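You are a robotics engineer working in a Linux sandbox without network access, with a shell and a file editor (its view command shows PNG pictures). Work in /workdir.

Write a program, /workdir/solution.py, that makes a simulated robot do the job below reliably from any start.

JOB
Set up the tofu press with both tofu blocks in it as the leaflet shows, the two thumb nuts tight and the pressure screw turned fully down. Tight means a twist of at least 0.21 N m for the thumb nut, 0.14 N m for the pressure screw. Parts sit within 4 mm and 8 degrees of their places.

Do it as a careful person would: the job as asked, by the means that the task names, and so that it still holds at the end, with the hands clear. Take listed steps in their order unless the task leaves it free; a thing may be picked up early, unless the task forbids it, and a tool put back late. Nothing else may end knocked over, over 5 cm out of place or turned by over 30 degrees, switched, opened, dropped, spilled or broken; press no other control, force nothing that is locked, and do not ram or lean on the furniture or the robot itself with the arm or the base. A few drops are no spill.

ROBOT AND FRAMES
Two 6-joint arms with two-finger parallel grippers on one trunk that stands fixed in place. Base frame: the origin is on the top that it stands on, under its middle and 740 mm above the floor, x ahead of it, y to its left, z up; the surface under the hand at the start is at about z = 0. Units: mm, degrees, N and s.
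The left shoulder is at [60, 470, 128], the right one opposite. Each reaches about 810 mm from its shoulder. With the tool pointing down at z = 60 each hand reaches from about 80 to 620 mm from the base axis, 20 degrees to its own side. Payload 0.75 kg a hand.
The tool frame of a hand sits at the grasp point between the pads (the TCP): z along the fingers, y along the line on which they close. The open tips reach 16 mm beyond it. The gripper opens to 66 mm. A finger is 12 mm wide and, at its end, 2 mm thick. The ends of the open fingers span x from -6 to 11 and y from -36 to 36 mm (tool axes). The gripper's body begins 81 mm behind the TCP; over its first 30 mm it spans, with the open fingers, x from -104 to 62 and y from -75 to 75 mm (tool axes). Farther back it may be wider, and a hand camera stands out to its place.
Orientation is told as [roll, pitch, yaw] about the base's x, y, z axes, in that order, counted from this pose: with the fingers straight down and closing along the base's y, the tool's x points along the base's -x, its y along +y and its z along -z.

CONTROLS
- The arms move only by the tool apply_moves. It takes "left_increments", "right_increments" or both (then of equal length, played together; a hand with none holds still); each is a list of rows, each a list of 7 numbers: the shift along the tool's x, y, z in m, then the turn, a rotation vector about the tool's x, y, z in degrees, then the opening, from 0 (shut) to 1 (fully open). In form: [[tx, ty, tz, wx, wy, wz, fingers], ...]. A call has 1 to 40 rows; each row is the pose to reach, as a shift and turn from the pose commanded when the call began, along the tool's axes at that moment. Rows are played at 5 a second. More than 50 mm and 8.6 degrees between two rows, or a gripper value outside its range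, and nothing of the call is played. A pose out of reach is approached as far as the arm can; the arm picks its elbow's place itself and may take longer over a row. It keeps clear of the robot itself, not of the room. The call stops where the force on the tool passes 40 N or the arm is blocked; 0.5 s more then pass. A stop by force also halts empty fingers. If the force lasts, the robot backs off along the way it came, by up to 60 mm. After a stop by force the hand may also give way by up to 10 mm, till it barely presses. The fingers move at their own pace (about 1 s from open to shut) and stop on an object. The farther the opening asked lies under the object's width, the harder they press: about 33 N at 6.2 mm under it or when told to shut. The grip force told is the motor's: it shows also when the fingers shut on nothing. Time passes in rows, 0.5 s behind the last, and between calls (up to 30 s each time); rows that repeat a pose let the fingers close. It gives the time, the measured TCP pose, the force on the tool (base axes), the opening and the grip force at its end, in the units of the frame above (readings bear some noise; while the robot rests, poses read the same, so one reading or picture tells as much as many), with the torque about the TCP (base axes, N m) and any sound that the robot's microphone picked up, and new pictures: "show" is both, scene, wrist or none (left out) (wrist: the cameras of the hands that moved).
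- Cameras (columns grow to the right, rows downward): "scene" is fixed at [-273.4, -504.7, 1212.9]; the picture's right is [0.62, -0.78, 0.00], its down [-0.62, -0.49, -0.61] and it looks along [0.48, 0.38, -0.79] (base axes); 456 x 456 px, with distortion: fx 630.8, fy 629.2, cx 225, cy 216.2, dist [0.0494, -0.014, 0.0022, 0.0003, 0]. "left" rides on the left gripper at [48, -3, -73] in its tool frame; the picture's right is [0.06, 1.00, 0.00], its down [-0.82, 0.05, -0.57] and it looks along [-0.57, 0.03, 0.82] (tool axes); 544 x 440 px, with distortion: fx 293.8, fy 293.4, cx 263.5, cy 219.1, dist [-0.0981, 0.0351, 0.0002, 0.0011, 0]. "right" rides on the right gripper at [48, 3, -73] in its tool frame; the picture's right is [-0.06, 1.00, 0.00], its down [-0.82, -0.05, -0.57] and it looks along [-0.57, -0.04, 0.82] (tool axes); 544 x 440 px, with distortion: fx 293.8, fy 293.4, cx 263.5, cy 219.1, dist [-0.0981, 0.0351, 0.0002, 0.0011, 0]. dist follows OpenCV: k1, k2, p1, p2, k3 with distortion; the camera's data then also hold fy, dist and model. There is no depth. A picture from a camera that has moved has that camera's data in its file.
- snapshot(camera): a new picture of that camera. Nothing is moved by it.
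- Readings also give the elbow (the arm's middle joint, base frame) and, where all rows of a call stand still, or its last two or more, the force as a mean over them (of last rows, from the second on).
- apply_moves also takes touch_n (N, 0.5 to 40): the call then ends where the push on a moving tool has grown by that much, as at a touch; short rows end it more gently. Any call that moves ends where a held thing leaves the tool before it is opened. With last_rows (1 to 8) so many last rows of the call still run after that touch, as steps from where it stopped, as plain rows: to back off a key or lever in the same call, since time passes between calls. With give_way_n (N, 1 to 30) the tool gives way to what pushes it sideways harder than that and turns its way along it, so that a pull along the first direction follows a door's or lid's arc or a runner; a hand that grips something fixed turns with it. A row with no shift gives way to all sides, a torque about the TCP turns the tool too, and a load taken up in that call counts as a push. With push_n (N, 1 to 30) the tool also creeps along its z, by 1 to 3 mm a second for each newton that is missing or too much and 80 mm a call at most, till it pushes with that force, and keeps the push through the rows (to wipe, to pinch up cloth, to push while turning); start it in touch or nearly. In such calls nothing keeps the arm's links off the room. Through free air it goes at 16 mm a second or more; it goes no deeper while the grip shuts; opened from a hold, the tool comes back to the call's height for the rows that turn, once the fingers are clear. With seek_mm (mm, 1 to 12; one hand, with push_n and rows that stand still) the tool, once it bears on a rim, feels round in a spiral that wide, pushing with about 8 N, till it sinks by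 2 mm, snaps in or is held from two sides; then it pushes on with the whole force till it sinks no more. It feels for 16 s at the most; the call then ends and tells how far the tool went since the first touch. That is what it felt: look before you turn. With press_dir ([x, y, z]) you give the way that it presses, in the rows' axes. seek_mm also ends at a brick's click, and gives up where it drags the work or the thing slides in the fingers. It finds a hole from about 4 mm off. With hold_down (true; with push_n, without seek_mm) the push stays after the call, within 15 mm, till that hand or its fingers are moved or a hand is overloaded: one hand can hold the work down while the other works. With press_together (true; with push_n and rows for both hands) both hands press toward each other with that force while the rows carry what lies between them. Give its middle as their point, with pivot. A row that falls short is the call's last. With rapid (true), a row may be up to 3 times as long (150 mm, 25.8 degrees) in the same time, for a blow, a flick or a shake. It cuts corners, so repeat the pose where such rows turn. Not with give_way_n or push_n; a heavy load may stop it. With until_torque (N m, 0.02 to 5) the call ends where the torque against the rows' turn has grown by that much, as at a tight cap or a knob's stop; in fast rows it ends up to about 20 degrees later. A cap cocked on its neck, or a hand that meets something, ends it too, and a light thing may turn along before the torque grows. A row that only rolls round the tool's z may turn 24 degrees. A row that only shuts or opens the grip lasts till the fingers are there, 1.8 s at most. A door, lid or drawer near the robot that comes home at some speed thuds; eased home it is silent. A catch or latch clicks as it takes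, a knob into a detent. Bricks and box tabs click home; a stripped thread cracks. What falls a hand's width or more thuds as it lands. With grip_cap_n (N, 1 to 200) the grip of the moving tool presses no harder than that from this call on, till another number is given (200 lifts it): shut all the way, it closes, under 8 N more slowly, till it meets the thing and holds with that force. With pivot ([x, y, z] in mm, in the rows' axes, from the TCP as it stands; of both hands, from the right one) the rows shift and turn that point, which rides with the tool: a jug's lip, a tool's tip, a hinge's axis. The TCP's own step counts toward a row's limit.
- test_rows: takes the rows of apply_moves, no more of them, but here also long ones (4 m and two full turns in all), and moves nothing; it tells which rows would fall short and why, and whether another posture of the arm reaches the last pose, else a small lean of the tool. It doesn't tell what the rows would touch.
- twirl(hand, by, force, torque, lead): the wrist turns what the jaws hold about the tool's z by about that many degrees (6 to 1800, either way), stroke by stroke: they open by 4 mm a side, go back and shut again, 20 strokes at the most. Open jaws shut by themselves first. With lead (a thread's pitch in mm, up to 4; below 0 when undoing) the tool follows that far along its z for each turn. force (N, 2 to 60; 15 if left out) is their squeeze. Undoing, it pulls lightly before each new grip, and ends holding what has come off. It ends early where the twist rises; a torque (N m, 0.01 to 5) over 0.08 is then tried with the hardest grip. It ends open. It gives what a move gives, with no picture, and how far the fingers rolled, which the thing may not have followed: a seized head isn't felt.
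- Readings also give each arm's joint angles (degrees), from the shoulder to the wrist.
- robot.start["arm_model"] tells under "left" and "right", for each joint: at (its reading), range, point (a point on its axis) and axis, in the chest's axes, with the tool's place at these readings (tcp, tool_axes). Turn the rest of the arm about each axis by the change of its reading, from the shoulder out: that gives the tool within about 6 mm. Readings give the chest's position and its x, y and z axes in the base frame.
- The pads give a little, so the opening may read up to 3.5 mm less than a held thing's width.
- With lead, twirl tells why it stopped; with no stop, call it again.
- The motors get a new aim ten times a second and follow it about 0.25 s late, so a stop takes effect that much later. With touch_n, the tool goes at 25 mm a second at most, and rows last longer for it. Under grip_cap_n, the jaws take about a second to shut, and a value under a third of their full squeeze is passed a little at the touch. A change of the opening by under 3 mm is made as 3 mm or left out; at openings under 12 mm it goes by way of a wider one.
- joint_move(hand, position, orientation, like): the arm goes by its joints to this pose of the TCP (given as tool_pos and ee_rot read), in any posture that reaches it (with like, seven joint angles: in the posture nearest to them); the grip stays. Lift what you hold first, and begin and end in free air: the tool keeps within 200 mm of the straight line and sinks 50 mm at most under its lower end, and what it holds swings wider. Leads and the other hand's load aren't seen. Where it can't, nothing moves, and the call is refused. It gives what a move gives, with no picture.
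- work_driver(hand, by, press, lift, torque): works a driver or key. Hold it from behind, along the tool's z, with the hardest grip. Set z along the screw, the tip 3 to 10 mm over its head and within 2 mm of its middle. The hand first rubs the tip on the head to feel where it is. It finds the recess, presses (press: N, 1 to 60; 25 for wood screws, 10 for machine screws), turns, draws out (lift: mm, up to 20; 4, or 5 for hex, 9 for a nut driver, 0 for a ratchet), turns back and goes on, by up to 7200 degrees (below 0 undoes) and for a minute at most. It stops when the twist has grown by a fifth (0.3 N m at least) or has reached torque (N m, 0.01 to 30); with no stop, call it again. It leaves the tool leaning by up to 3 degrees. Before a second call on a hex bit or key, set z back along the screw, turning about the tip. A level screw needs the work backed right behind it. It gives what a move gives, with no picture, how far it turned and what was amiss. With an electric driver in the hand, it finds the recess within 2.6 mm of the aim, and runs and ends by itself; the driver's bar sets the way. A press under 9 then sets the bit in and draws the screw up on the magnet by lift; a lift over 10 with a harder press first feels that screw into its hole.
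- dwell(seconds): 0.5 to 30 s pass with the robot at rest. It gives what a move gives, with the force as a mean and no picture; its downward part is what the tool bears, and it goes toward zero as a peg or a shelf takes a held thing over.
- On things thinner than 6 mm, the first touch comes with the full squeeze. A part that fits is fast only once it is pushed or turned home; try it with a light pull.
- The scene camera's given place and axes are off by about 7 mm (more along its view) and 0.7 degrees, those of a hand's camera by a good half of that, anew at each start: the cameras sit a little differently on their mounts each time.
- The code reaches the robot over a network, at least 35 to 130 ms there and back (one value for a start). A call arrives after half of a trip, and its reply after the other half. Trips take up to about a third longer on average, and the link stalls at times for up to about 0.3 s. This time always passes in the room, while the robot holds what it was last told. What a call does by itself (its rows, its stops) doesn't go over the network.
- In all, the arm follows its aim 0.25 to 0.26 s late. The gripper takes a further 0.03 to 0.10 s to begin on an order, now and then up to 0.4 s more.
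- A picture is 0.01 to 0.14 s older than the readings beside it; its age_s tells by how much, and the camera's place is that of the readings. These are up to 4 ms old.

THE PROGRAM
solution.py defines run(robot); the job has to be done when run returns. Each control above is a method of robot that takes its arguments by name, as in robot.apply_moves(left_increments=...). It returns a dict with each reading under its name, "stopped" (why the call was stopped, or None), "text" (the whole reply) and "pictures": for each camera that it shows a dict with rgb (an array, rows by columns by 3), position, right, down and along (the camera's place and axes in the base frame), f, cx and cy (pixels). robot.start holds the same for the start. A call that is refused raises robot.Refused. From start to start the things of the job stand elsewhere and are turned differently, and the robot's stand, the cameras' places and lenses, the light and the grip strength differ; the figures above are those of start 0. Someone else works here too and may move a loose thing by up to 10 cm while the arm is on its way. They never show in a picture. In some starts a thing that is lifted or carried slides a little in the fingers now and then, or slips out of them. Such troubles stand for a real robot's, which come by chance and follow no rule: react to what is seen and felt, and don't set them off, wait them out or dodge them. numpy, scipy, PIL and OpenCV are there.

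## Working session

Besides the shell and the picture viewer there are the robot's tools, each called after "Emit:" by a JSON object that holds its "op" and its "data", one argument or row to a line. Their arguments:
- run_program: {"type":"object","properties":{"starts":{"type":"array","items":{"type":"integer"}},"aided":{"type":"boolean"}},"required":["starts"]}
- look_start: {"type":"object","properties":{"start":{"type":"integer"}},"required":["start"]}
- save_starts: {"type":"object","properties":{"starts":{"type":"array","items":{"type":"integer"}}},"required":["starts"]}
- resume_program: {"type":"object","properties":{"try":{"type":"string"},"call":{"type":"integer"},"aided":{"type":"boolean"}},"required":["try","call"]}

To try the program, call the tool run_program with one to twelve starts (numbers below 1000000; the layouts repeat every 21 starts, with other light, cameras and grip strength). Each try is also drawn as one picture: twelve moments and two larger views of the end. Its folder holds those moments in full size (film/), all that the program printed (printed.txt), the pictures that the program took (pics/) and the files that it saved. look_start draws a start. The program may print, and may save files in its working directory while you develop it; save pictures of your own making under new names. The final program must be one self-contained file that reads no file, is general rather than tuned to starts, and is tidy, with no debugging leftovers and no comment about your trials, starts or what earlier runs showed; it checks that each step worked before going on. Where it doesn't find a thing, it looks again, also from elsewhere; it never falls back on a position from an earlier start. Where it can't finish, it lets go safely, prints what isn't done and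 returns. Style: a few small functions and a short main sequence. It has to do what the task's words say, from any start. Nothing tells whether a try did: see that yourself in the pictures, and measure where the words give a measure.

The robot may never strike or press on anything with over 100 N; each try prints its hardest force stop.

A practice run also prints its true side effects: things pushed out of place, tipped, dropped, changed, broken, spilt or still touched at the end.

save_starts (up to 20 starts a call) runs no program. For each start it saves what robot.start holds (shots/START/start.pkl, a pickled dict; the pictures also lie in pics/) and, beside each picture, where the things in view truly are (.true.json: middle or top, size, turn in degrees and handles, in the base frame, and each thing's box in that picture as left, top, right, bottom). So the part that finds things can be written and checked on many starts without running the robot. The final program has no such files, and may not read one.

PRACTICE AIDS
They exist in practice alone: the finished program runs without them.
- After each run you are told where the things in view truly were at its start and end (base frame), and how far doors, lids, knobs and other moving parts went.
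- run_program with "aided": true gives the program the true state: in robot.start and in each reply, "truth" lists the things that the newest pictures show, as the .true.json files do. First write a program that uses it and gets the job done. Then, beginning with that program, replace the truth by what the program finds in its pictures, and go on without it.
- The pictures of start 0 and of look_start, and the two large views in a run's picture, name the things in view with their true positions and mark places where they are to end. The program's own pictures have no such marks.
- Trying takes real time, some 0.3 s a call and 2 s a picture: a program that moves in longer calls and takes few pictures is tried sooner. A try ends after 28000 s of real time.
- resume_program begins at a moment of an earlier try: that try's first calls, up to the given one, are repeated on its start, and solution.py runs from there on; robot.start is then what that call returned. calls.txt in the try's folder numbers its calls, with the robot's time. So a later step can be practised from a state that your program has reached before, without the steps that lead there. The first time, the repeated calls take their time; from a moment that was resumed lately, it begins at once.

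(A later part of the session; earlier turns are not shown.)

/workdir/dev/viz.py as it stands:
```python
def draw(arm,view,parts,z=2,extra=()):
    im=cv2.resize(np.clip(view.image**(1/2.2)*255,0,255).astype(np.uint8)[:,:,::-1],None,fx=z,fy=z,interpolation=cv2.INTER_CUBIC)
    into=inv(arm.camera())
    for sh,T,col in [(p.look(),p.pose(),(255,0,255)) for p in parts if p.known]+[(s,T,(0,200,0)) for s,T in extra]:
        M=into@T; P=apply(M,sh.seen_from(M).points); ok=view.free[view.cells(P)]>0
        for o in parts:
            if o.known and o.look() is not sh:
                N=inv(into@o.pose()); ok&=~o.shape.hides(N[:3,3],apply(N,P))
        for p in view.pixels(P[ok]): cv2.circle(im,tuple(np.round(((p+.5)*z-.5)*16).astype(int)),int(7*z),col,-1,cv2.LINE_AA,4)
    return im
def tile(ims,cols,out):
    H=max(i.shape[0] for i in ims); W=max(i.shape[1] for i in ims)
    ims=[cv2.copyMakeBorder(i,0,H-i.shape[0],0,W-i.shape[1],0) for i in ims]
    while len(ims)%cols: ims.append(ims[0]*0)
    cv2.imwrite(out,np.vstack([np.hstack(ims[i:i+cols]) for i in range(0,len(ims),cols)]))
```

```bash
cd /workdir && cat src/a_geometry.py
```

```text
"""Sets up the tofu press: pan, mold, tofu, plate, bar, washers, nuts, screw.

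The wrist cameras match the edges of known shapes; one Kalman filter holds the
poses of the parts together with the errors of the arms. Units: mm, degrees, N.
"""
from collections import namedtuple
from copy import copy
from functools import lru_cache, partial
from itertools import product

import cv2
import numpy as np
from numpy.linalg import inv, norm
from scipy.spatial.transform import Rotation

RANDOM = np.random.default_rng(1)
ORIGIN, UP = np.zeros(3), np.array([0, 0, 1.])


# ---------------------------------------------------------------- geometry

def twist(x=0., y=0., z=0., rx=0., ry=0., rz=0.):
    """The pose with this shift and this rotation vector."""
    pose = np.eye(4)
    pose[:3, :3] = cv2.Rodrigues(np.radians([rx, ry, rz], dtype=float))[0]
    pose[:3, 3] = x, y, z
    return pose


def twists(vectors):
    poses = np.tile(np.eye(4), (len(vectors), 1, 1))
    poses[:, :3, :3] = Rotation.from_rotvec(vectors[:, 3:], degrees=True).as_matrix()
    poses[:, :3, 3] = vectors[:, :3]
    return poses


def between(a, b):
    """Shift and rotation vector that lead from pose a to pose b, in a's axes."""
    step = inv(a) @ b
    return np.r_[step[:3, 3], Rotation.from_matrix(step[:3, :3]).as_rotvec(degrees=True)]


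def apply(pose, points):
    return points @ pose[..., :3, :3].swapaxes(-1, -2) + (
        pose[:3, 3] if pose.ndim == 2 else pose[:, None, :3, 3])


def unit(vectors):
    return vectors / np.maximum(norm(vectors, axis=-1, keepdims=True), 1e-9)


def heading(vector):
    return np.degrees(np.arctan2(vector[1], vector[0]))


def rect(length, width, x=0., y=0.):
    return np.array([[-1, -1], [1, -1], [1, 1], [-1, 1]]) * [length / 2, width / 2] + [x, y]


def ring(diameter, x=0., corners=20):
    angles = np.arange(corners) * 2 * np.pi / corners
    return np.c_[np.cos(angles), np.sin(angles)] * diameter / 2 + [x, 0]


Prism = namedtuple('Prism', 'outline low high shine', defaults=[0])
Rim = namedtuple('Rim', 'outline height shine', defaults=[0])
Sight = namedtuple('Sight', 'points tangents doubts spots colour')


def walls(length, width, thick, low, high):
    ends = [rect(thick, width, x=s * (length - thick) / 2) for s in (1, -1)]
    sides = [rect(length - 2 * thick, thick, y=s * (width - thick) / 2) for s in (1, -1)]
    return [Prism(outline, low, high) for outline in ends + sides]


def sides_of(outline):
    """Start, end and outward normal of each side of an outline."""
    ahead = np.roll(outline, -1, 0)
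    return outline, ahead, unit(np.cross(np.c_[ahead - outline, np.zeros(len(outline))], UP))


class Shape:
    """A body of upright prisms with rims drawn on it.

    Shine is 1 for what looks brighter than its surroundings and -1 for what looks darker.
    Rounding grows the prisms by that radius; blur is how far the seen edges stray.
    """

    def __init__(self, prisms, rims=(), colour=None, rounding=0., blur=.12, outlined=True):
        edges, self.solids = [], []
        for outline, low, high, shine in prisms:
            _, ahead, sides = sides_of(outline)
            self.solids.append(np.r_[np.c_[sides, (sides[:, :2] * outline).sum(1)],
                                     [[0, 0, 1, high], [0, 0, -1, -low]]])
            for a, b, side, last in zip(outline, ahead, sides, np.roll(sides, 1, 0)):
                edges += [([*a, high], [*b, high], side, UP, side, shine),
                          ([*a, low], [*b, low], side, -UP, -UP, min(shine, 0)),
                          ([*a, low], [*a, high], side, last, 0 * UP, min(shine, 0))]
        plain = len(edges)
        edges += [([*a, height], [*b, height], UP, UP, shine * side, 0)
                  for outline, height, shine in rims for a, b, side in zip(*sides_of(outline))]
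        starts, ends, first, second, shades, shines = map(np.array, zip(*edges))
        counts = np.ceil(norm(ends - starts, axis=1) / 4).astype(int)
        edge = np.repeat(np.arange(len(edges)), counts)
        along = np.concatenate([(np.arange(n) + .5) / n for n in counts])
        points = starts[edge] + (ends - starts)[edge] * along[:, None]
        touched = sum((points @ s[:, :3].T - s[:, 3]).max(1) < .05 for s in self.solids)
        keep = (touched < 2) & outlined | (edge >= plain)
        self.points, edge = points[keep], edge[keep]
        self.tangents, self.faces = unit(ends - starts)[edge], (first[edge], second[edge])
        self.shades, self.shines = shades[edge], shines[edge]
        self.creased = ((first * second).sum(1)[edge] < .6) & (not rounding) | (edge >= plain)
        self.radius = norm(self.points[:, :2], axis=1).max()
        outline, _, high, _ = prisms[0]
        spots = np.r_[outline, (outline + np.roll(outline, 1, 0)) / 2][::len(outline) // 4]
        self.spots = np.c_[np.r_[.55 * spots, .8 * spots], np.full(2 * len(spots), high)]
        self.colour, self.rounding, self.blur = colour, rounding, blur

    def in_shade(self):
        """The same body with nothing assumed about its colour and brightness."""
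        twin = copy(self)
        twin.shades, twin.shines, twin.spots = 0 * self.shades, 0 * self.shines, self.spots[:0]
        return twin

    def hides(self, eye, points):
        hidden = np.zeros(len(points), bool)
        for solid in self.solids:
            slope = (points - eye) @ solid[:, :3].T
            cut = solid[:, 3] + .7 * self.rounding - .15 - solid[:, :3] @ eye
            cut = cut / np.where(slope == 0, 1e-9, slope)
            hidden |= (np.where(slope < 0, cut, 0).max(1, initial=0)
                       < np.where(slope >= 0, cut, 1).min(1, initial=1))
        return hidden

    def distance(self, points):
        return np.min([(points @ s[:, :3].T - s[:, 3]).max(1) for s in self.solids], 0) - self.rounding

    def seen_from(self, pose, covers=()):
        """What a camera sees of the body at this pose in it, among other (shape, pose) pairs.

        The tangents run so that the brighter side is the same for all; doubt 1 means either side.
        """
        eye, spots = inv(pose)[:3, 3], self.spots
        a, b = (((eye - self.points) * face).sum(1) > 0 for face in self.faces)
        across = unit(np.cross(self.points - eye, self.tangents))
        outward = np.sign((across * sum(self.faces)).sum(1))
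        darker = np.where(a == b, (across * self.shades).sum(1), outward * self.shines)
        points = self.points + self.rounding * outward[:, None] * across
        index = np.flatnonzero((a != b) | (a & b & self.creased))
        index = index[~self.hides(eye, points[index])]
        for shape, where in covers:
            eye, into = inv(where)[:3, 3], inv(where) @ pose
            index = index[~shape.hides(eye, apply(into, points[index]))]
            spots = spots[~shape.hides(eye, apply(into, spots))]
        tangents = self.tangents * np.where(darker < 0, -1, 1)[:, None]
        return Sight(points[index], tangents[index], np.where(darker, .15, 1)[index], spots, self.colour)


# ---------------------------------------------------------------- the parts

POST, SHOULDER, STUD_TOP, BED = 92., 112.5, 141., 21.6
PAN_FLOOR, MOLD_FLOOR = 4.4, 8.

# A colour is the mean and the spread of log green, log red/green and log blue/green.
BASE = Shape(
    [Prism(rect(230, 130), 3, BED, -1)]
    + [prism for s in (1, -1) for prism in (
        Prism(ring(15, s * POST), BED, SHOULDER), Prism(ring(8, s * POST, 14), SHOULDER, STUD_TOP - 1.3),
        Prism(rect(69, 4.7, y=s * 45.6), BED, BED + 9, 1),
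        Prism(rect(4.7, 43, x=s * 67.6), BED, BED + 9, 1))],
    colour=[[4.84, .01, -.03], [.2, .05, .06]])
PAN = Shape([Prism(rect(123, 79), 0, 2)] + walls(127.5, 83.5, 2, 0, 19.3),
            [Rim(rect(125.7, 81.7), 19.6, 1), Rim(rect(123.2, 79.2), 19.6, -1), Rim(rect(120.5, 76), 3.6, 1)],
            colour=[[5.44, .02, -.04], [.25, .04, .05]], blur=.3, outlined=False)
MOLD = Shape(
    [Prism(rect(105, 61), 0, MOLD_FLOOR)] + walls(114, 70, 4.5, 0, 22) + walls(114, 70, 4.5, 22, 62)[:2]
    + [Prism(rect(length, 4.5, x, s * 32.75), 22, 62)
       for s in (1, -1) for x, length in ((0, 28), (45.25, 14.5), (-45.25, 14.5))],
    [Rim(rect(104.8, 60.8), MOLD_FLOOR, 1)], colour=[[4.94, -.2, -.23], [.3, .07, .1]])
PLATE = Shape([Prism(rect(101, 57.5), .3, 9.6), Prism(ring(25.1), 9.6, 29.6)],
              colour=[[5.22, .17, -.31], [.25, .04, .07]], blur=.25)
BAR = Shape([Prism(rect(216.2, 32), 0, 16.2)],
            [Rim(ring(9.6, POST), 16.2, -1), Rim(ring(9.6, -POST), 16.2, -1), Rim(ring(20.2), 16.4),
             Rim(ring(13.2), 16.4, -1)], colour=[[4.76, .23, -.28], [.25, .08, .13]])
WASHER = Shape([Prism(ring(24), 0, 4, 1)], [Rim(ring(8.8), 4, -1)],
               colour=[[5.4, .03, -.07], [.25, .04, .06]])
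NUT = Shape([Prism(ring(30.3, corners=12), 5, 16), Prism(ring(15), 0, 5)], [Rim(ring(8.8), 16)],
            colour=[[5., .21, -.9], [.35, .11, .35]])
SCREW = Shape([Prism(ring(37.4), -7, 7, -1), Prism(ring(16.3), -14.5, -7, -1), Prism(ring(9.3), -49, -14.5)],
              colour=[[4.03, .09, -.16], [.35, .09, .11]], rounding=.5, blur=.7)
HOLDER = Shape([Prism(rect(44.4, 44.4), 0, 26)], [Rim(ring(14.9), 26, -1)],
               colour=[[4.9, .26, -.58], [.3, .07, .13]], blur=.25)
HAND = Shape([Prism(rect(166, 150, x=-21), -111, -81), Prism(rect(110, 110), -260, -111),
              Prism(rect(40, 44, x=50), -81, -60)])


@lru_cache(None)
def tofu_shape(width):
    return Shape([Prism(rect(43.7, width - 5.3), 2.5, 37.7, 1)],
                 colour=[[5.5, .03, -.1], [.2, .04, .06]], rounding=2.5, blur=.3)


TOFU = tofu_shape(55)

# A way to lie on the bench: the pose, its turns about the vertical, how uncertain it is, for a dark
# thing the diameter of a circle around it that is brighter, and a credit for edges that can't show.
LYING = (4, 4, 1.5, .3, .3, 5)
Rest = namedtuple('Rest', 'pose turns slack halo credit', defaults=[range(0, 180, 6), LYING, 0, 0])
RESTS = {
    BASE: [Rest(twist(), slack=(4, 4, .2, .1, .1, 4))],
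    WASHER: [Rest(twist(z=13), [0]), Rest(twist(z=3), [0])],
    NUT: [Rest(twist(z=4), range(0, 30, 8))],
    SCREW: [Rest(twist(z=22, ry=lean), range(0, 360, 12), (4, 4, 3.5, 7, 7, 7), 60) for lean in (90, 71)]
    + [Rest(twist(z=54), [0], (4, 4, 2.5, 1, 1, 1), 60),
       Rest(twist(z=9, ry=180), [0], (4, 4, 2.5, 1, 1, 1), 60, .07)]}
```

```bash
cd /workdir && cat src/c_arm.py
```

```text
# ---------------------------------------------------------------- the arms

DOWN = twist(ry=180)
LINKS = np.array([[0, 0, 0], [0, 0, 0], [59.55, 0, 300], [0, 0, 200], [0, 0, 100], [0, 0, 104.7]])
AXES = np.eye(3)[[2, 1, 1, 2, 1, 2]]
WRIST, FULL = 199.75, 66.
MASSES = ((1, [10, 0, 200], .8), (2, [0, 0, 130], .32), (3, [0, 0, 60], .41),
          (4, [0, 0, 40], .12), (5, [-22, 0, 10], .65))
LIMITS = np.array([[-170, -100, 8, -165, 12, -168], [170, 66, 172, 165, 122, 168]])
GIVE = np.array([.49, .16, .25, .5, .3, 1.])
FRICTION = np.array([.22, .58, .34, .06, .06, .27])
STILL = np.array([.015, .02, .025, .05, .04, .08])
STRAY = np.array([.8, .8, 1., .15, .15, .15])


class Failed(Exception):
    """A step didn't work out."""


def pose_of(position, axes):
    pose = np.eye(4)
    pose[:3, :3], pose[:3, 3] = Rotation.from_matrix(axes).as_matrix(), position
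    return pose


class Arm:
    """One arm: its kinematics with the errors learnt so far, its motion and its camera."""

    def __init__(self, robot, side, belief):
        self.robot, self.side, self.belief = robot, side, belief
        self.shoulder = np.array([60., 470. if side == 'left' else -470., 128.])
        self.bias = belief.add([.5, .6, .7, 1.5, 1.5, 3, 1, 1, 2])
        self.stray = belief.add(STRAY)
        self.seat = belief.add([.3, .15, .3, .25, .25, .25])
        self.sag = belief.add([.01, .01, .01, 1., 1., .01])
        self.index = np.r_[self.bias, self.stray, self.seat, self.sag]
        self.read(robot.start)
        picture = robot.start['pictures'][side]
        self.given = inv(self.chain(self.joints)[-1]) @ self.place_of(picture)
        self.mount = View(picture).find_mount(self.given, self.opening)
        self.looked, self.ways, self.held, self.hold = self.pose(), np.zeros(6), None, None
        self.command, self.grip = self.lead(self.joints), FULL

    @staticmethod
    def place_of(picture):
        return pose_of(picture['position'], np.c_[picture['right'], picture['down'], picture['along']])

    def chain(self, joints):
        frames = [twist(*self.shoulder)]
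        for link, axis, angle in zip(LINKS, AXES, joints):
            frames.append(frames[-1] @ twist(*link, *axis * angle))
        return frames[1:] + [frames[-1] @ twist(z=WRIST - LINKS[5, 2])]

    def solve(self, pose):
        """Joint angles of a pose of the tool."""
        wrist = pose[:3, 3] - WRIST * pose[:3, 2] - self.shoulder
        span, upper, lower = norm(wrist), norm(LINKS[2]), 300.
        slope = np.arccos(wrist[2] / span)
        lift, drop = (np.arccos(np.clip((a * a + span * span - b * b) / (2 * a * span), -1, 1))
                      for a, b in ((upper, lower), (lower, upper)))
        waist, shoulder = np.arctan2(wrist[1], wrist[0]), slope - lift - np.arcsin(LINKS[2, 0] / upper)
        forearm = Rotation.from_euler('ZY', [waist, slope + drop])
        rolls = (forearm.inv() * Rotation.from_matrix(pose[:3, :3])).as_euler('ZYZ')
        return np.degrees([waist, shoulder, slope + drop - shoulder, *rolls])

    def pose(self, mean=None):
        """Where the tool truly is."""
        mean = self.belief.mean if mean is None else mean
        pose = self.chain(self.joints + mean[self.bias[:6]] + mean[self.sag] * self.load)[-1]
        pose[:3, :3] = twist(*mean[self.stray])[:3, :3] @ pose[:3, :3]
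        pose[:3, 3] += mean[self.bias[6:]] + mean[self.stray[:3]]
        return pose

    def camera(self, mean=None):
        mean = self.belief.mean if mean is None else mean
        return self.pose(mean) @ twist(z=TIP) @ twist(*mean[self.seat]) @ twist(z=-TIP) @ self.mount

    def read(self, reply):
        axes = Rotation.from_euler('xyz', reply[self.side + '_ee_rot'], degrees=True).as_matrix()
        self.joints = self.solve(pose_of(reply[self.side + '_tool_pos'], axes @ DOWN[:3, :3]))
        self.opening, self.force = reply[self.side + '_opening'], np.array(reply[self.side + '_ft_force'])
        self.load = self.torques(self.joints)

    def look(self):
        picture = self.robot.snapshot(camera=self.side)['pictures'][self.side]
        self.joints = self.solve(self.place_of(picture) @ inv(self.given))
        way = norm(between(self.looked, self.pose()))
        self.belief.forget(self.stray, STRAY, .98 * np.exp(-way / 500))
        self.looked = self.pose()
        view = View(picture)
        view.mask_fingers(self.mount, self.opening)
        view.balance_colour()
        return view

    def aim(self, goal):
        """The joint readings at which the tool is truly at goal."""
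        mean, goal = self.belief.mean, goal.copy()
        goal[:3, 3] -= mean[self.bias[6:]] + mean[self.stray[:3]]
        goal[:3, :3] = twist(*mean[self.stray])[:3, :3].T @ goal[:3, :3]
        joints = self.solve(goal) - mean[self.bias[:6]]
        return joints - mean[self.sag] * self.torques(joints)

    def reaches(self, goal, span=592):
        joints = self.aim(goal)
        return (norm(goal[:3, 3] - WRIST * goal[:3, 2] - self.shoulder) < span
                and (LIMITS[0] < joints).all() and (joints < LIMITS[1]).all())

    def torques(self, joints):
        """What the joints bear of the arm's own weight, in N m."""
        frames, torque = np.array(self.chain(joints)), np.zeros(6)
        axes = np.einsum('kij,kj->ki', frames[:6, :3, :3], AXES)
        for last, at, mass in MASSES:
            levers = apply(frames[last], np.array(at, float)) - frames[:6, :3, 3]
            torque += (levers[:, 1] * axes[:, 0] - levers[:, 0] * axes[:, 1]) * mass * .00981 * (np.arange(6) <= last)
        return torque

    def lead(self, joints):
        """The command that holds these joint angles against weight and friction."""
        return np.clip(joints + GIVE * self.torques(joints) + FRICTION * self.ways, LIMITS[0] - 2, LIMITS[1] + 2)

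    def line(self, start, end, step):
        """Joint angles along a straight line of the tool that starts and ends gently."""
        a, b = self.chain(start)[-1], self.chain(end)[-1]
        turns = [self.chain(start + (end - start) * s)[-1] for s in np.linspace(0, 1, 7)]
        turn = max(norm(between(one, two)[3:]) for one, two in zip(turns, turns[1:])) * 6
        rows = int(1 + 1.5 * max(norm(between(a, b)[:3]) / step, turn / 7))
        path = []
        for s in np.linspace(0, 1, rows + 1)[1:]:
            s = s * s * (3 - 2 * s)
            pose = self.chain(start + (end - start) * s)[-1]
            pose[:3, 3] = a[:3, 3] + (b - a)[:3, 3] * s
            path.append(self.solve(pose))
        return path

    def paced(self, commands):
        """These commands with others in between wherever a step is too long for one row."""
        paced = [self.command]
        for command in commands:
            step = between(self.chain(paced[-1])[-1], self.chain(command)[-1])
            paced += list(np.linspace(paced[-1], command, 2 + int(max(norm(step[:3]) / 48, norm(step[3:]) / 8)))[1:])
        return paced[1:]

    def rows(self, commands):
        origin = self.chain(self.command)[-1]
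        return [between(origin, self.chain(row)[-1]) for row in commands]

    def ask(self, control, rows, **options):
        rows = [[*map(float, row / np.repeat([1000, 1], 3)), min(self.grip / FULL, 1)] for row in rows]
        try:
            return control(**{self.side + '_increments': rows}, **options)
        except self.robot.Refused as why:
            raise Failed(f'the {self.side} arm refused to move: {why}')

    def allows(self, goal):
        """Asks the robot whether the arm comes down to goal without meeting its own body."""
        above = self.aim(twist(z=60) @ goal)
        path = [*np.linspace(self.joints, above, 2 + int(abs(above - self.joints).max() / 60))[1:], self.aim(goal)]
        verdict = self.ask(self.robot.test_rows, self.rows(map(self.lead, path)))['text']
        return 'fall short' not in verdict or 'stretched' in verdict

    def play(self, rows, command, harmless='torque', **options):
        reply = self.ask(self.robot.apply_moves, rows, **options)
        self.read(reply)
        why = 'out of reach' if 'out of reach' in reply['text'] else reply['stopped']
        self.command = self.joints.copy() if why else command
        if why and harmless not in why:
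            raise Failed(f'the {self.side} arm was stopped: {why}')
        return reply

    def move(self, *goals, step=40., free=True, extra=0.):
        """Moves through the goals; free says that the tool touches nothing as it starts."""
        if free:
            self.command, self.ways = self.lead(self.joints), np.zeros(6)
        path, commands = [self.joints], []
        for goal in goals:
            path += self.line(path[-1], self.aim(goal), step)
        if len(goals) == 1 and abs(path[-1] - path[0]).max() > 170:
            raise Failed(f'the {self.side} wrist would have to swing round')
        last = self.joints
        for joints in path[1:] + path[-1:]:
            moves = abs(joints - last) > STILL
            self.ways, last = np.where(moves, np.sign(joints - last), self.ways), np.where(moves, joints, last)
            commands.append(self.lead(last) + extra)
        commands = self.paced(commands)
        for first in range(0, len(commands), 40):
            batch = commands[first:first + 40]
            self.play(self.rows(batch), batch[-1])

    def miss(self, goal, point):
        return apply(goal, point) - apply(self.pose(), point)

    def steer(self, goal, point, way, step):
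        """Takes a step along way while the wrist, whose joints stick least, keeps the point on course."""
        tool, miss = self.pose(), self.miss(goal, point)
        wrist = apply(tool, -WRIST * UP)
        lever = apply(tool, point) - wrist
        aside = miss - way * (miss @ lever) / (way @ lever)
        turn = np.degrees(np.cross(lever, aside)) / (lever @ lever) + tool[:3, 2] * between(tool, goal)[5]
        swung = twist(*wrist, *turn) @ twist(*-wrist) @ tool
        if norm(between(swung, goal)[3:5]) > 1.2 and miss @ way > 12:
            swung, aside = twist(*-way * (miss @ way)) @ goal, 0 * aside
        self.move(twist(*way * (step - aside @ way)) @ swung if step else swung)

    def glide(self, goal, point=ORIGIN, way=-UP, hardest=11.):
        """Brings a point of the tool along way to its goal in short steps; false if it is held up."""
        lag = push = 0.
        while (left := self.miss(goal, point) @ way) > 1.2 and push < hardest and lag < (4.5 if push > 3.8 else 12):
            step = max(left / np.ceil(left / 5), 2.2) + (push < 3.8) * min(lag, left) / 2
            self.steer(goal, point, way, step)
            lag, push = max(.85 * lag + step - left + self.miss(goal, point) @ way - .5, 0), -self.force @ way
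        return left < 2

    def roll(self, angle, step=24., **options):
        """Turns the last joint to this reading."""
        by = angle - self.command[5]
        rows = np.linspace(0, by, int(abs(by) / step) + 2)[1:, None] * np.eye(6)[5]
        self.ways[5] = np.sign(by)
        return self.play(rows, self.command + rows[-1], **options)

    def fingers(self, opening, **options):
        self.grip = float(np.clip(opening, 0, FULL))
        self.play(np.zeros((2, 6)), self.command, 'left the tool', **options)
```

```bash
cd /workdir && cat dev/t.sh; cat dev/crop.py; cat dev/hooks.py
```

```text
#!/bin/bash
# t.sh run from to [width]
awk -v a=$2 -v b=$3 '$1>=a && $1<=b' /workdir/runs/$1/trace.txt | grep -v bias | cut -c1-${4:-150}
# crop.py x0 y0 x1 y1 zoom cols run:n ...   (overlay crops, coordinates in source pixels)
import sys,cv2,numpy as np
x0,y0,x1,y1=[int(int(a)*1.5) for a in sys.argv[1:5]]; z=float(sys.argv[5])/1.5; cols=int(sys.argv[6]); ims=[]
for a in sys.argv[7:]:
    if ':' in a: run,a=a.split(':')
    im=cv2.resize(cv2.imread('/workdir/runs/%s/v%04d.jpg'%(run,int(a)))[y0:y1,x0:x1],None,fx=z,fy=z,interpolation=cv2.INTER_CUBIC)
    cv2.putText(im,run[:3]+run[9:]+':'+a,(3,15),0,.5,(0,0,255),1); ims.append(im)
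while len(ims)%cols: ims.append(ims[0]*0)
cv2.imwrite('/workdir/dev/m1.png',np.vstack([np.hstack(ims[i:i+cols]) for i in range(0,len(ims),cols)]))

# ================= development hooks
import pickle, traceback, time, os
np.set_printoptions(precision=1,suppress=True,linewidth=200)
exec(open('/workdir/dev/viz.py').read())
class Proxy:
    def __init__(s,r): s.r=r; s.n=0; s.start=r.start; s.Refused=r.Refused; s.truth=[]; s.out=open('trace.txt','w')
    def __getattr__(s,k):
        f=getattr(s.r,k)
        def g(**kw):
            s.n+=1; rep=f(**kw); s.truth=rep.get('truth') or s.truth
            if k=='snapshot': s.pic=rep['pictures'][kw['camera']]
            elif k=='test_rows': T('test',rep['text'][:400])
            else:
                h=kw.get('hand') or ('left' if 'left_increments' in kw else 'right')
                extra=[l for l in rep['text'].split('\n') if not l.startswith(('t:','stops so','left_','right_','chest','left joints','right joints'))]
                T(k[:5],h[0],np.array(rep[h+'_tool_pos']),'F',np.array(rep[h+'_ft_force']),'M',rep[h+'_moment'][2],'op',rep[h+'_opening'],rep[h+'_grasp_force'],{a:b for a,b in kw.items() if 'incr' not in a and a!='hand'} or '',*extra)
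            return rep
        return g
PX=None
def T(*a): _print(PX.n,*a,file=PX.out,flush=True)
_print=print
def print(*a):
    T('>>',*a)
    if LOUD: _print(PX.n,*a)
Q=[]
_polish=View.polish; _fit=View.fit
def polish(*a): r=_polish(*a); Q.append('r%.2f'%r[0]); return r
def fit(*a): r=_fit(*a); Q.append('s%.2f/%d'%(r[3],len(a[1][0]))); return r
View.polish=polish; View.fit=fit
_observe=observe
def observe(arm,view,part):
    Q.clear(); b4=part.local(); ok=_observe(arm,view,part)
    if ok or Q!=['r0.18']*2: T('   obs',part.name,ok,*Q,'shift',between(b4,part.local()),'at',part.pose()[:3,3])
    return ok
_lower=lower
def lower(arm,place,h,*a):
    r=_lower(arm,place,h,*a); T('>> lowered',arm.held.name,h,(arm.held.pose()-seated(place))[:3,3],between(arm.held.pose(),seated(place))[3:]); return r
_offset=offset
def offset(arm,part,place,*a):
    r=_offset(arm,part,place,*a); T('>> off',part.name,r); return r
_regrip=regrip
_strain=strain
def strain(arm,f): r=_strain(arm,f); T('>> strain',round(r,2)); return r
def regrip(arm,part,place,*a):
    r=_regrip(arm,part,place,*a); T('>> regrip',(part.pose()-seated(place))[:3,3]); return r
_posts=posts_of
def posts_of(b): r=_posts(b); T('   posts',r.ravel()); return r
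_glide=Arm.glide
def glide(s,goal,point=ORIGIN,way=-UP,**k):
    r=_glide(s,goal,point,way,**k); T('   glide',r,apply(goal,point)-apply(s.pose(),point),between(s.pose(),goal)[3:]); return r
Arm.glide=glide
_search=search
def search(arm,view,shape,*a):
    r=_search(arm,view,shape,*a); T('   search',[k for k,v in globals().items() if v is shape][0],round(r[0],2),r[1][:3,3]); return r
_look=Arm.look; LAST=[]
def flush():
    while LAST:
        arm,view,n,pic,truth=LAST.pop(); pickle.dump(dict(n=n,pic=pic,truth=truth,side=arm.side,cam=arm.camera(),tcp=arm.pose(),mount=arm.mount,opening=arm.opening,parts=[(p.name,p.pose(),isinstance(p.carrier,Arm)) for p in arm.belief.parts if p.known]),open('l%04d.pkl'%n,'wb')); cv2.imwrite('v%04d.jpg'%n,draw(arm,view,arm.belief.parts,1.5),[1,85])
def look(s):
    flush(); v=_look(s); T('   bias',s.belief.mean[s.bias],s.belief.mean[s.sag][3:5]); LAST.append((s,v,PX.n,PX.pic,PX.truth)); return v
Arm.look=look
_play=Arm.play
def play(s,*a,**k): flush(); return _play(s,*a,**k)
Arm.play=play
NAMES='BASE PAN MOLD TOFU PLATE BAR WASHER NUT SCREW HOLDER'.split()
def save(b,k):
    st={'n':PX.n,'k':k,'working':b.working and b.working.side,'mean':b.left.belief.mean,'spread':b.left.belief.spread,
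        'arms':[{a:v for a,v in vars(x).items() if a not in('robot','belief','held','hold')} for x in(b.left,b.right)],
        'parts':[{a:((getattr(v,'side',None) or b.left.belief.parts.index(v)+1) if a=='carrier' and v else v) for a,v in vars(p).items() if a not in('belief','shape')} for p in b.left.belief.parts]}
    try: pickle.dump(st,open('ck%d.pkl'%k,'wb'))
    except Exception as e: _print('ck',e)
def load(path):
    st=pickle.load(open(path,'rb')); PX.start=pickle.load(open('/workdir/shots/0/start.pkl','rb')); b=Bench(PX); B=b.left.belief
    B.mean,B.spread=st['mean'],st['spread']
    if 'sag' not in st['arms'][0]:
        for d,x in zip(st['arms'],(b.left,b.right)): d['sag']=B.add([.01,.01,.01,1,1,.01]); d['index']=np.r_[d['index'],d['sag']]; d['load']=x.torques(d['joints'])
    for x,d in zip((b.left,b.right),st['arms']): vars(x).update(d)
    for p,d in zip(B.parts,st['parts']):
        vars(p).update(d)
        if isinstance(p.carrier,str): p.carrier=getattr(b,p.carrier); p.carrier.held=p
        elif p.carrier: p.carrier=B.parts[p.carrier-1]
    b.working=st.get('working') and getattr(b,st['working'])
    PX.n=st['n']; return b,st['k']
def run(robot):
    global PX; PX=Proxy(robot); T0=time.time()
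    import cProfile; PROF=cProfile.Profile(time.process_time) if os.path.exists('/workdir/dev/PROF') else None
    if PROF: PROF.enable()
    b,k0=load(RESUME) if RESUME else (Bench(PX),0)
    try:
        for k,(name,step) in list(enumerate(steps(b)))[k0:STOP]:
            save(b,k); print('== step',k,name)
            if not manage(b,name,step): break
        save(b,STOP); print('== end')
        if 'after' in globals(): after(b)
        elif STOP==99:
            for arm in (b.left,b.right): succeeds('withdrawing',withdraw,arm)
    except Exception: _print(PX.n,traceback.format_exc()[-700:])
    flush(); T('   cpu',time.process_time(),'wall',time.time()-T0); _print('last step',k,name,'calls',PX.n)
    if PROF: PROF.disable(); PROF.dump_stats('prof.out')
```

```bash
cd /workdir && dev/t.sh 064_start251 725 815 200 | head -90; ls runs/064_start251 | grep -E "^v0(7[3-9]|8[0-1])" | tr '\n' ' '
```

```text
725 apply r [ 332.4 -384.9  260. ] F [-4.2 -0.3 -3. ] M 0.05 op 66.0 0.1 
726    obs screw holder 0.9155319453463453 r0.92 s0.95/113 shift [-0. -0. -0.  0. -0.  0.] at [ 422.1 -369.     4.4]
726    search SCREW 0.88 [ 372.5 -379.6   21.5]
726    search SCREW 0.85 [ 373.1 -381.2   24. ]
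726    search SCREW 0.69 [ 369.6 -388.3   53.1]
726    search SCREW 0.55 [ 373.7 -389.9    8.2]
727 apply r [ 354.2 -378.9  121.9] F [0.4 1.7 2. ] M -0.06 op 66.0 0.1 
728    search SCREW 0.83 [ 372.7 -379.2   21.8]
728    search SCREW 0.84 [ 372.9 -379.5   23.1]
728    search SCREW 0.67 [ 362.4 -396.2   55.1]
728    search SCREW 0.58 [ 378.8 -386.3    8.2]
728    obs pressure screw 0.8415292201858431 r0.84 s0.85/86 r0.84 s0.84/85 shift [ 0.   0.3  0.3  0.4  3.2 -0.9] at [ 372.5 -379.3   23.1]
729 test every row is in reach
730 apply r [ 406.  -421.1   81.9] F [ 0.9 -0.3  2.2] M -0.05 op 66.0 0.1 
731    obs pressure screw 0.7899107876764353 r0.78 s0.61/83 r0.80 s0.62/83 r0.79 s0.77/84 shift [-3.2  1.3 -2.7 -1.   9.8 -2.9] at [ 373.1 -382.6   26.1]
731    obs screw holder 0.9018863380083302 r0.90 s0.93/86 shift [-0. -0. -0. -0. -0.  0.] at [ 422.1 -369.     4.4]
732 apply r [ 398.6 -411.    61.4] F [ 5.5 -1.1 -0.5] M 0.06 op 30.0 0.1 
733    obs pressure screw 0.7748016325124718 r0.77 s0.69/84 r0.80 s0.70/83 r0.78 s0.71/84 r0.81 s0.72/84 shift [ 0.2  0.   0.4 -0.   0.4  5.3] at [ 372.8 -382.    26. ]
733    obs screw holder 0.7742589813953114 r0.77 s0.84/43 r0.77 s0.85/44 shift [-0.  0.  0.  0.  0. -0.] at [ 422.1 -369.     4.4]
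734 apply r [ 397.9 -409.    55.1] F [-5.1 -1.1  0.2] M 0.05 op 24.0 0.0 
735 apply r [ 400.2 -407.5   50.5] F [0.7 0.4 1.9] M -0.06 op 24.0 0.2 
736 apply r [ 398.8 -408.3   46. ] F [ 0.4 -1.2  0.9] M 0.08 op 24.0 0.0 
737 apply r [ 397.3 -407.6   41.4] F [ 0.  -0.7  1.5] M 0.08 op 24.0 0.1 
738 apply r [ 396.6 -408.7   37.3] F [0.7 0.2 2.5] M 0.08 op 24.0 0.0 
739 apply r [ 397.4 -407.4   33.3] F [ 0.8 -0.9  2.4] M -0.04 op 24.0 0.0 
739    glide True [-0.3 -0.2 -0.5] [ 0.  -0.1 -0.1]
740 apply r [ 397.5 -406.7   32.7] F [ 1.  -0.2  4.1] M -0.07 op 10.3 31.1 {'grip_cap_n': 200.0}
741 apply r [ 397.4 -406.7   32.6] F [ 1.2 -0.2  4. ] M -0.04 op 10.3 31.3 
742 apply r [ 395.4 -407.3   73.3] F [ 0.4 -0.5 -4. ] M 0.06 op 10.3 31.3 
743    obs pressure screw 0.6284537997336863 r0.63 s0.90/23 r0.68 s0.74/48 r0.70 s0.78/45 shift [ 0.1  0.   0.1 -0.   0.1 -0. ] at [ 372.3 -382.    66.1]
744 test every row is in reach
745 apply r [ 393.3 -405.8  112.2] F [-0.4 -0.6  0.3] M -0.03 op 0.0 24.3  stopped in row 5 (right hand): the held thing left the tool; the commanded pose is now the measured one
745 >> pressure screw: the right arm was stopped: stopped in row 5 (right hand): the held thing left the tool; the commanded pose is now the measured one
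746 apply l [265.  427.2 257.6] F [-0.5  0.7 -0.3] M -0.01 op 66.0 0.1 
747 apply r [ 393.5 -405.8  166.1] F [ 0.1  0.9 -3.2] M 0.01 op 0.0 24.0 
748 apply r [ 393.7 -405.5  166.9] F [ 0.2  0.  -2.1] M -0.05 op 19.0 0.0 
749 apply r [ 393.8 -405.5  167.1] F [ 1.4  0.4 -3.4] M -0.05 op 19.0 0.0 
750 apply r [ 393.3 -405.9  221.8] F [ 0.3  0.8 -2.9] M 0.05 op 19.0 0.1 
751 apply r [219.7 -58.8 231.4] F [-2.7 -7.  -3.6] M 0.07 op 65.5 0.0 
752    obs base 0.7692984845897102 r0.77 s0.77/262 r0.78 s0.77/261 shift [-0.3  0.5 -0.1 -0.1  0.  -0. ] at [236.6 -24.3  -0.1]
753    obs mold 0.7762122930658136 r0.78 s0.86/224 r0.82 s0.87/224 shift [-0. -0.  0. -0. -0. -0.] at [236.6 -24.9  26.9]
753    obs cross bar 0.8010228496736994 r0.80 s0.94/171 shift [-0. -0. -0. -0.  0. -0.] at [236.8 -23.7 113.4]
754 apply r [ 330.1 -386.7  258.6] F [-3.1 -0.2 -1.7] M -0.05 op 65.5 0.1 
755    obs screw holder 0.8748442409345729 r0.87 s0.82/113 r0.86 s0.88/113 shift [-0. -0. -0.  0.  0.  0.] at [ 422.1 -369.     4.5]
755    search SCREW 0.64 [ 372.1 -408.2   23.1]
755    search SCREW 0.75 [ 374.1 -402.1   26. ]
755    search SCREW 0.81 [ 370.1 -401.3   53. ]
755    search SCREW 0.62 [ 381.5 -399.8    9.8]
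756 apply r [ 349.4 -400.6  118.8] F [0.6 0.2 0.9] M 0.04 op 65.5 0.1 
757    search SCREW 0.64 [ 367.8 -409.8   21.2]
757    search SCREW 0.78 [ 376.3 -403.2   23.8]
757    search SCREW 0.62 [ 363.9 -408.3   52.6]
757    search SCREW 0.61 [ 382.6 -399.5    7.6]
757    obs pressure screw 0.7807589282286638 r0.78 s0.77/50 r0.81 s0.79/48 shift [-1.  -0.2  1.  -2.4 -3.3 -1.5] at [ 375.7 -403.3   25.1]
758 test every row is in reach
759 apply r [ 350.  -425.8   89.7] F [0.6 0.6 3.2] M 0.04 op 65.5 0.0 
760    obs pressure screw 0.8014286966478198 r0.80 s0.75/52 r0.77 s0.83/54 shift [ 0.2  0.  -0.5  0.9 -4.   2.1] at [ 376.  -403.1   24.7]
760    obs screw holder 0.8060009798745724 r0.81 s0.97/66 shift [-0.1  0.   0.  -0.   0.  -0. ] at [ 422.  -369.     4.5]
761 apply r [ 365.8 -408.3   56.5] F [-3.7 -1.8  0.4] M 0.05 op 58.6 0.1 
762    obs pressure screw 0.6507663474759638 r0.65 s0.50/53 r0.68 s0.72/52 r0.74 s0.76/52 shift [ 0.2  0.  -0.2  0.1 -0.8  0.8] at [ 377.6 -402.8   24.1]
762    obs screw holder 0.8131896087783338 r0.81 s1.00/59 shift [-0.  0. -0. -0. -0. -0.] at [ 422.  -369.     4.5]
763 apply r [ 367.8 -410.6   52.2] F [-1.6 -1.1  1.5] M 0.05 op 52.6 0.0 
764 apply r [ 370.5 -409.    47.8] F [-1.1 -0.6  3.1] M -0.01 op 52.6 0.1 
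765 apply r [ 370.9 -408.7   43.6] F [-3.5 -0.6  0.6] M -0.04 op 52.6 0.0 
766 apply r [ 372.4 -409.    40.7] F [-2.1 -0.4  1.5] M 0.03 op 52.6 0.1 
767 apply r [ 374.1 -406.3   36.5] F [-1.7  0.2  1.4] M -0.05 op 52.6 0.0 
768 apply r [ 376.6 -406.6   32.1] F [-3.2 -0.7  0.8] M 0.1 op 52.6 0.1 
768    glide True [-1.   0.3  0.2] [-0.5 -0.4 -0.1]
769 apply r [ 377.  -406.4   31.7] F [-1.7 -0.7  0. ] M 0.05 op 39.1 31.0 {'grip_cap_n': 200.0}
770 apply r [ 377.  -406.4   31.7] F [-1.9 -0.3  0.8] M 0.06 op 39.1 31.3 
771 apply r [ 374.7 -406.6   73.5] F [ 0.2 -1.5 -3.6] M 0.03 op 39.1 31.2 
772    obs pressure screw 0 r0.47 r0.41 r0.65 s0.57/75 r0.61 s0.66/57 shift [-0.  0.  0.  0.  0.  0.] at [ 375.6 -404.8   65.3]
772 >> pressure screw: the pressure screw is not seen in the fingers
773 apply l [265.  427.2 257.6] F [ 0.4  0.1 -0.7] M 0.02 op 66.0 0.1 
774 apply r [ 375.7 -403.1  122.9] F [ 0.1 -0.4 -3.6] M 0.03 op 39.1 31.1 
775    obs pressure screw 0.7301246620756542 r0.47 r0.44 r0.73 s0.73/53 r0.69 s0.74/54 shift [ -4.7  -0.7  -2.   -3.5 -10.5   0.4] at [ 380.6 -400.   117.3]
776 apply r [ 377.4 -405.9   62.5] F [0.5 0.3 2.5] M -0.04 op 39.1 30.8 
777 apply r [ 376.4 -405.    58.1] F [0.9 0.  3.3] M -0.02 op 39.1 31.4 
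778 apply r [ 376.1 -406.    54. ] F [0.3 1.  2.5] M -0.07 op 39.1 30.7 
779 apply r [ 376.6 -407.2   49.6] F [0.7 0.8 1.9] M 0.04 op 39.1 30.9 
780 apply r [ 377.3 -405.6   44.4] F [0.9 0.  3. ] M 0.01 op 39.1 31.1 
781 apply r [ 376.8 -405.3   40.1] F [1.2 1.1 2.1] M 0.0 op 39.1 31.0 
782 apply r [ 377.  -407.3   36.1] F [ 0.4 -0.8  2.1] M 0.1 op 39.1 30.6 
783 apply r [ 377.1 -406.7   32.2] F [ 0.1 -0.4  2. ] M 0.02 op 39.1 31.2 
783    glide True [ 0.1  0.4 -0.4] [-0.2  0.2 -0.2]
784 apply r [ 377.5 -406.2   32.3] F [0.  0.  1.3] M -0.01 op 48.0 0.0 
785 apply r [ 377.3 -406.2   32.2] F [ 1.  -0.6  2. ] M 0.0 op 48.0 0.1 
786 apply r [ 376.2 -403.6   84.3] F [-0.6  0.  -3.6] M 0.05 op 48.0 0.0 
787 apply r [ 337.  -405.3  257.8] F [-4.1 -0.2 -4.7] M -0.07 op 66.0 0.0 
788 apply r [ 337.1 -405.2  257.9] F [-4.1 -0.7 -2.7] M -0.06 op 66.0 0.0 
v0731.jpg v0733.jpg v0743.jpg v0752.jpg v0753.jpg v0755.jpg v0757.jpg v0760.jpg v0762.jpg v0772.jpg v0775.jpg v0789.jpg v0791.jpg v0794.jpg v0796.jpg v0805.jpg v0808.jpg 
```

```bash
cd /workdir && python3 dev/crop.py 70 40 470 400 1.0 4 064_start251:731 743 755 757 760 762 772 775 791 796 805 808 && grep -E ">>|obs pressure" runs/064_start251/trace.txt | awk '$1>788' | cut -c1-190
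```

```text
791    obs pressure screw 0.7804487273160821 r0.78 s0.77/49 r0.81 s0.80/49 shift [-1.8 -0.1  2.6 -4.  -3.9 -1.1] at [ 378.3 -403.    23.1]
794    obs pressure screw 0.7990580026707121 r0.80 s0.78/50 r0.75 s0.68/52 r0.80 s0.95/50 shift [-0.4 -0.2  0.  -2.8 -2.1  0.7] at [ 378.3 -402.7   23.5]
796    obs pressure screw 0.6932887255201144 r0.69 s0.56/50 r0.67 s0.69/51 r0.70 s0.69/51 r0.77 s0.73/48 shift [ 0.2  0.  -0.2  0.4 -0.8  1.3] at [ 379.4 -402.4   23.1]
805    obs pressure screw 0 r0.48 r0.45 r0.63 s0.59/57 r0.59 s0.64/58 shift [0. 0. 0. 0. 0. 0.] at [ 378.  -403.2   63.7]
805 >> pressure screw: the pressure screw is not seen in the fingers
808    obs pressure screw 0.6895047272029897 r0.50 s0.32/57 r0.47 r0.69 s0.64/55 r0.65 s0.70/54 shift [-2.7 -0.2 -1.  -0.4 -9.7 -0. ] at [ 379.7 -401.6  116.1]
824    obs pressure screw 0.8043920372777604 r0.80 s0.75/49 r0.82 s0.83/48 shift [-0.7  0.   1.3 -3.5 -3.7 -1.8] at [ 378.2 -402.7   24.3]
827    obs pressure screw 0.8209742928250671 r0.82 s0.67/50 r0.80 s0.80/49 r0.81 s0.88/50 shift [ 0.   0.1 -0.7 -1.1 -3.4  0.1] at [ 378.8 -402.5   23.9]
829    obs pressure screw 0.664514450494314 r0.66 s0.58/50 r0.69 s0.69/51 r0.74 s0.66/50 r0.72 s0.75/50 shift [ 0.3 -0.  -0.4 -0.8 -1.   0.6] at [ 379.8 -402.1   23.2]
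839    obs pressure screw 0 r0.47 r0.45 r0.66 s0.56/73 r0.58 s0.58/57 shift [-0.  0.  0.  0.  0.  0.] at [ 379.8 -402.8   65.1]
839 >> pressure screw: the pressure screw is not seen in the fingers
842    obs pressure screw 0.6845076195024056 r0.59 s0.26/58 r0.56 s0.38/58 r0.68 s0.66/55 r0.64 s0.64/55 shift [-3.5 -0.5 -0.3 -0.4 -7.6  0.3] at [ 381.  -400.9  118.1]
857    obs pressure screw 0.797668350228215 r0.80 s0.75/50 r0.84 s0.84/48 shift [-1.  -0.3  0.5 -2.8 -3.7 -1.1] at [ 377.  -403.    24.5]
860    obs pressure screw 0.8318018274055854 r0.83 s0.73/50 r0.79 s0.76/49 r0.84 s0.75/51 r0.79 s0.90/49 shift [ 0.9  0.3 -1.1  0.  -1.8 -0.1] at [ 377.7 -402.9   23.2]
862    obs pressure screw 0.8043250386784467 r0.76 s0.53/51 r0.78 s0.63/50 r0.80 s0.74/48 r0.70 s0.69/59 shift [ -2.3  -0.2  -0.6  -0.1 -11.7   4.9] at [ 379.4 -401.7   24.9]
872    obs pressure screw 0 r0.40 r0.43 r0.53 s0.53/43 r0.57 s0.59/68 shift [ 0. -0.  0. -0. -0. -0.] at [ 378.6 -401.3   65.3]
872 >> pressure screw: the pressure screw is not seen in the fingers
875    obs pressure screw 0 r0.40 r0.45 r0.54 s0.49/62 r0.57 s0.53/62 shift [ 0. -0.  0. -0. -0. -0.] at [ 378.7 -402.6  114.6]
894    obs pressure screw 0.8123155843305232 r0.81 s0.74/48 r0.80 s0.88/48 r0.82 s0.74/49 r0.80 s0.90/48 shift [-1.8 -0.3  0.7 -3.6 -6.5 -0.6] at [ 377.6 -401.6   23.3]
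897    obs pressure screw 0.8001465192898818 r0.80 s0.76/49 r0.82 s0.78/49 shift [ 0.2  0.1 -0.5  0.2 -3.7 -1.1] at [ 377.9 -401.5   23. ]
899    obs pressure screw 0.7920919716814836 r0.66 s0.60/51 r0.65 s0.68/52 r0.79 s0.68/50 r0.74 s0.81/50 shift [ -1.8  -0.8  -0.9   0.7 -12.   -4. ] at [ 379.6 -399.9   23.9]
908    obs pressure screw 0 r0.45 r0.48 s0.44/57 r0.55 s0.39/72 r0.66 s0.65/43 shift [-0.  0.  0.  0. -0.  0.] at [ 378.2 -399.4   66.4]
908 >> pressure screw: the pressure screw is not seen in the fingers
911    obs pressure screw 0.5853576712564683 r0.48 s0.40/57 r0.51 s0.49/56 r0.59 s0.63/54 r0.57 s0.53/62 shift [  3.8   0.8  -3.6  -6.2 -16.9  -0.8] at [ 378.3 -400.5  109.8]
928    obs pressure screw 0.7802970381656398 r0.78 s0.74/83 r0.79 s0.75/83 r0.76 s0.77/83 shift [ 1.   0.  -2.4 -0.1 -0.3  0. ] at [ 379.9 -400.1   12.5]
932    obs pressure screw 0.7867079051246967 r0.79 s0.78/68 r0.79 s0.86/68 shift [-0.1  0.2  0.8 -0.1  0.6  0. ] at [ 380.  -399.9   11.6]
934    obs pressure screw 0.8434221833985451 r0.84 s0.82/66 r0.82 s0.85/67 shift [ 0.1 -0.1 -0.   0.   0.2 -0. ] at [ 379.6 -400.    12.2]
945    obs pressure screw 0.7886386495866382 r0.46 r0.46 r0.79 s0.80/63 shift [-0.5  0.5 11.3  2.3  4.7  0.4] at [ 381.2 -399.8   39.9]
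949 >> pressure screw: the right arm was stopped: stopped in row 5 (right hand): the held thing left the tool; the commanded pose is now the measured one
958 >> == end
```

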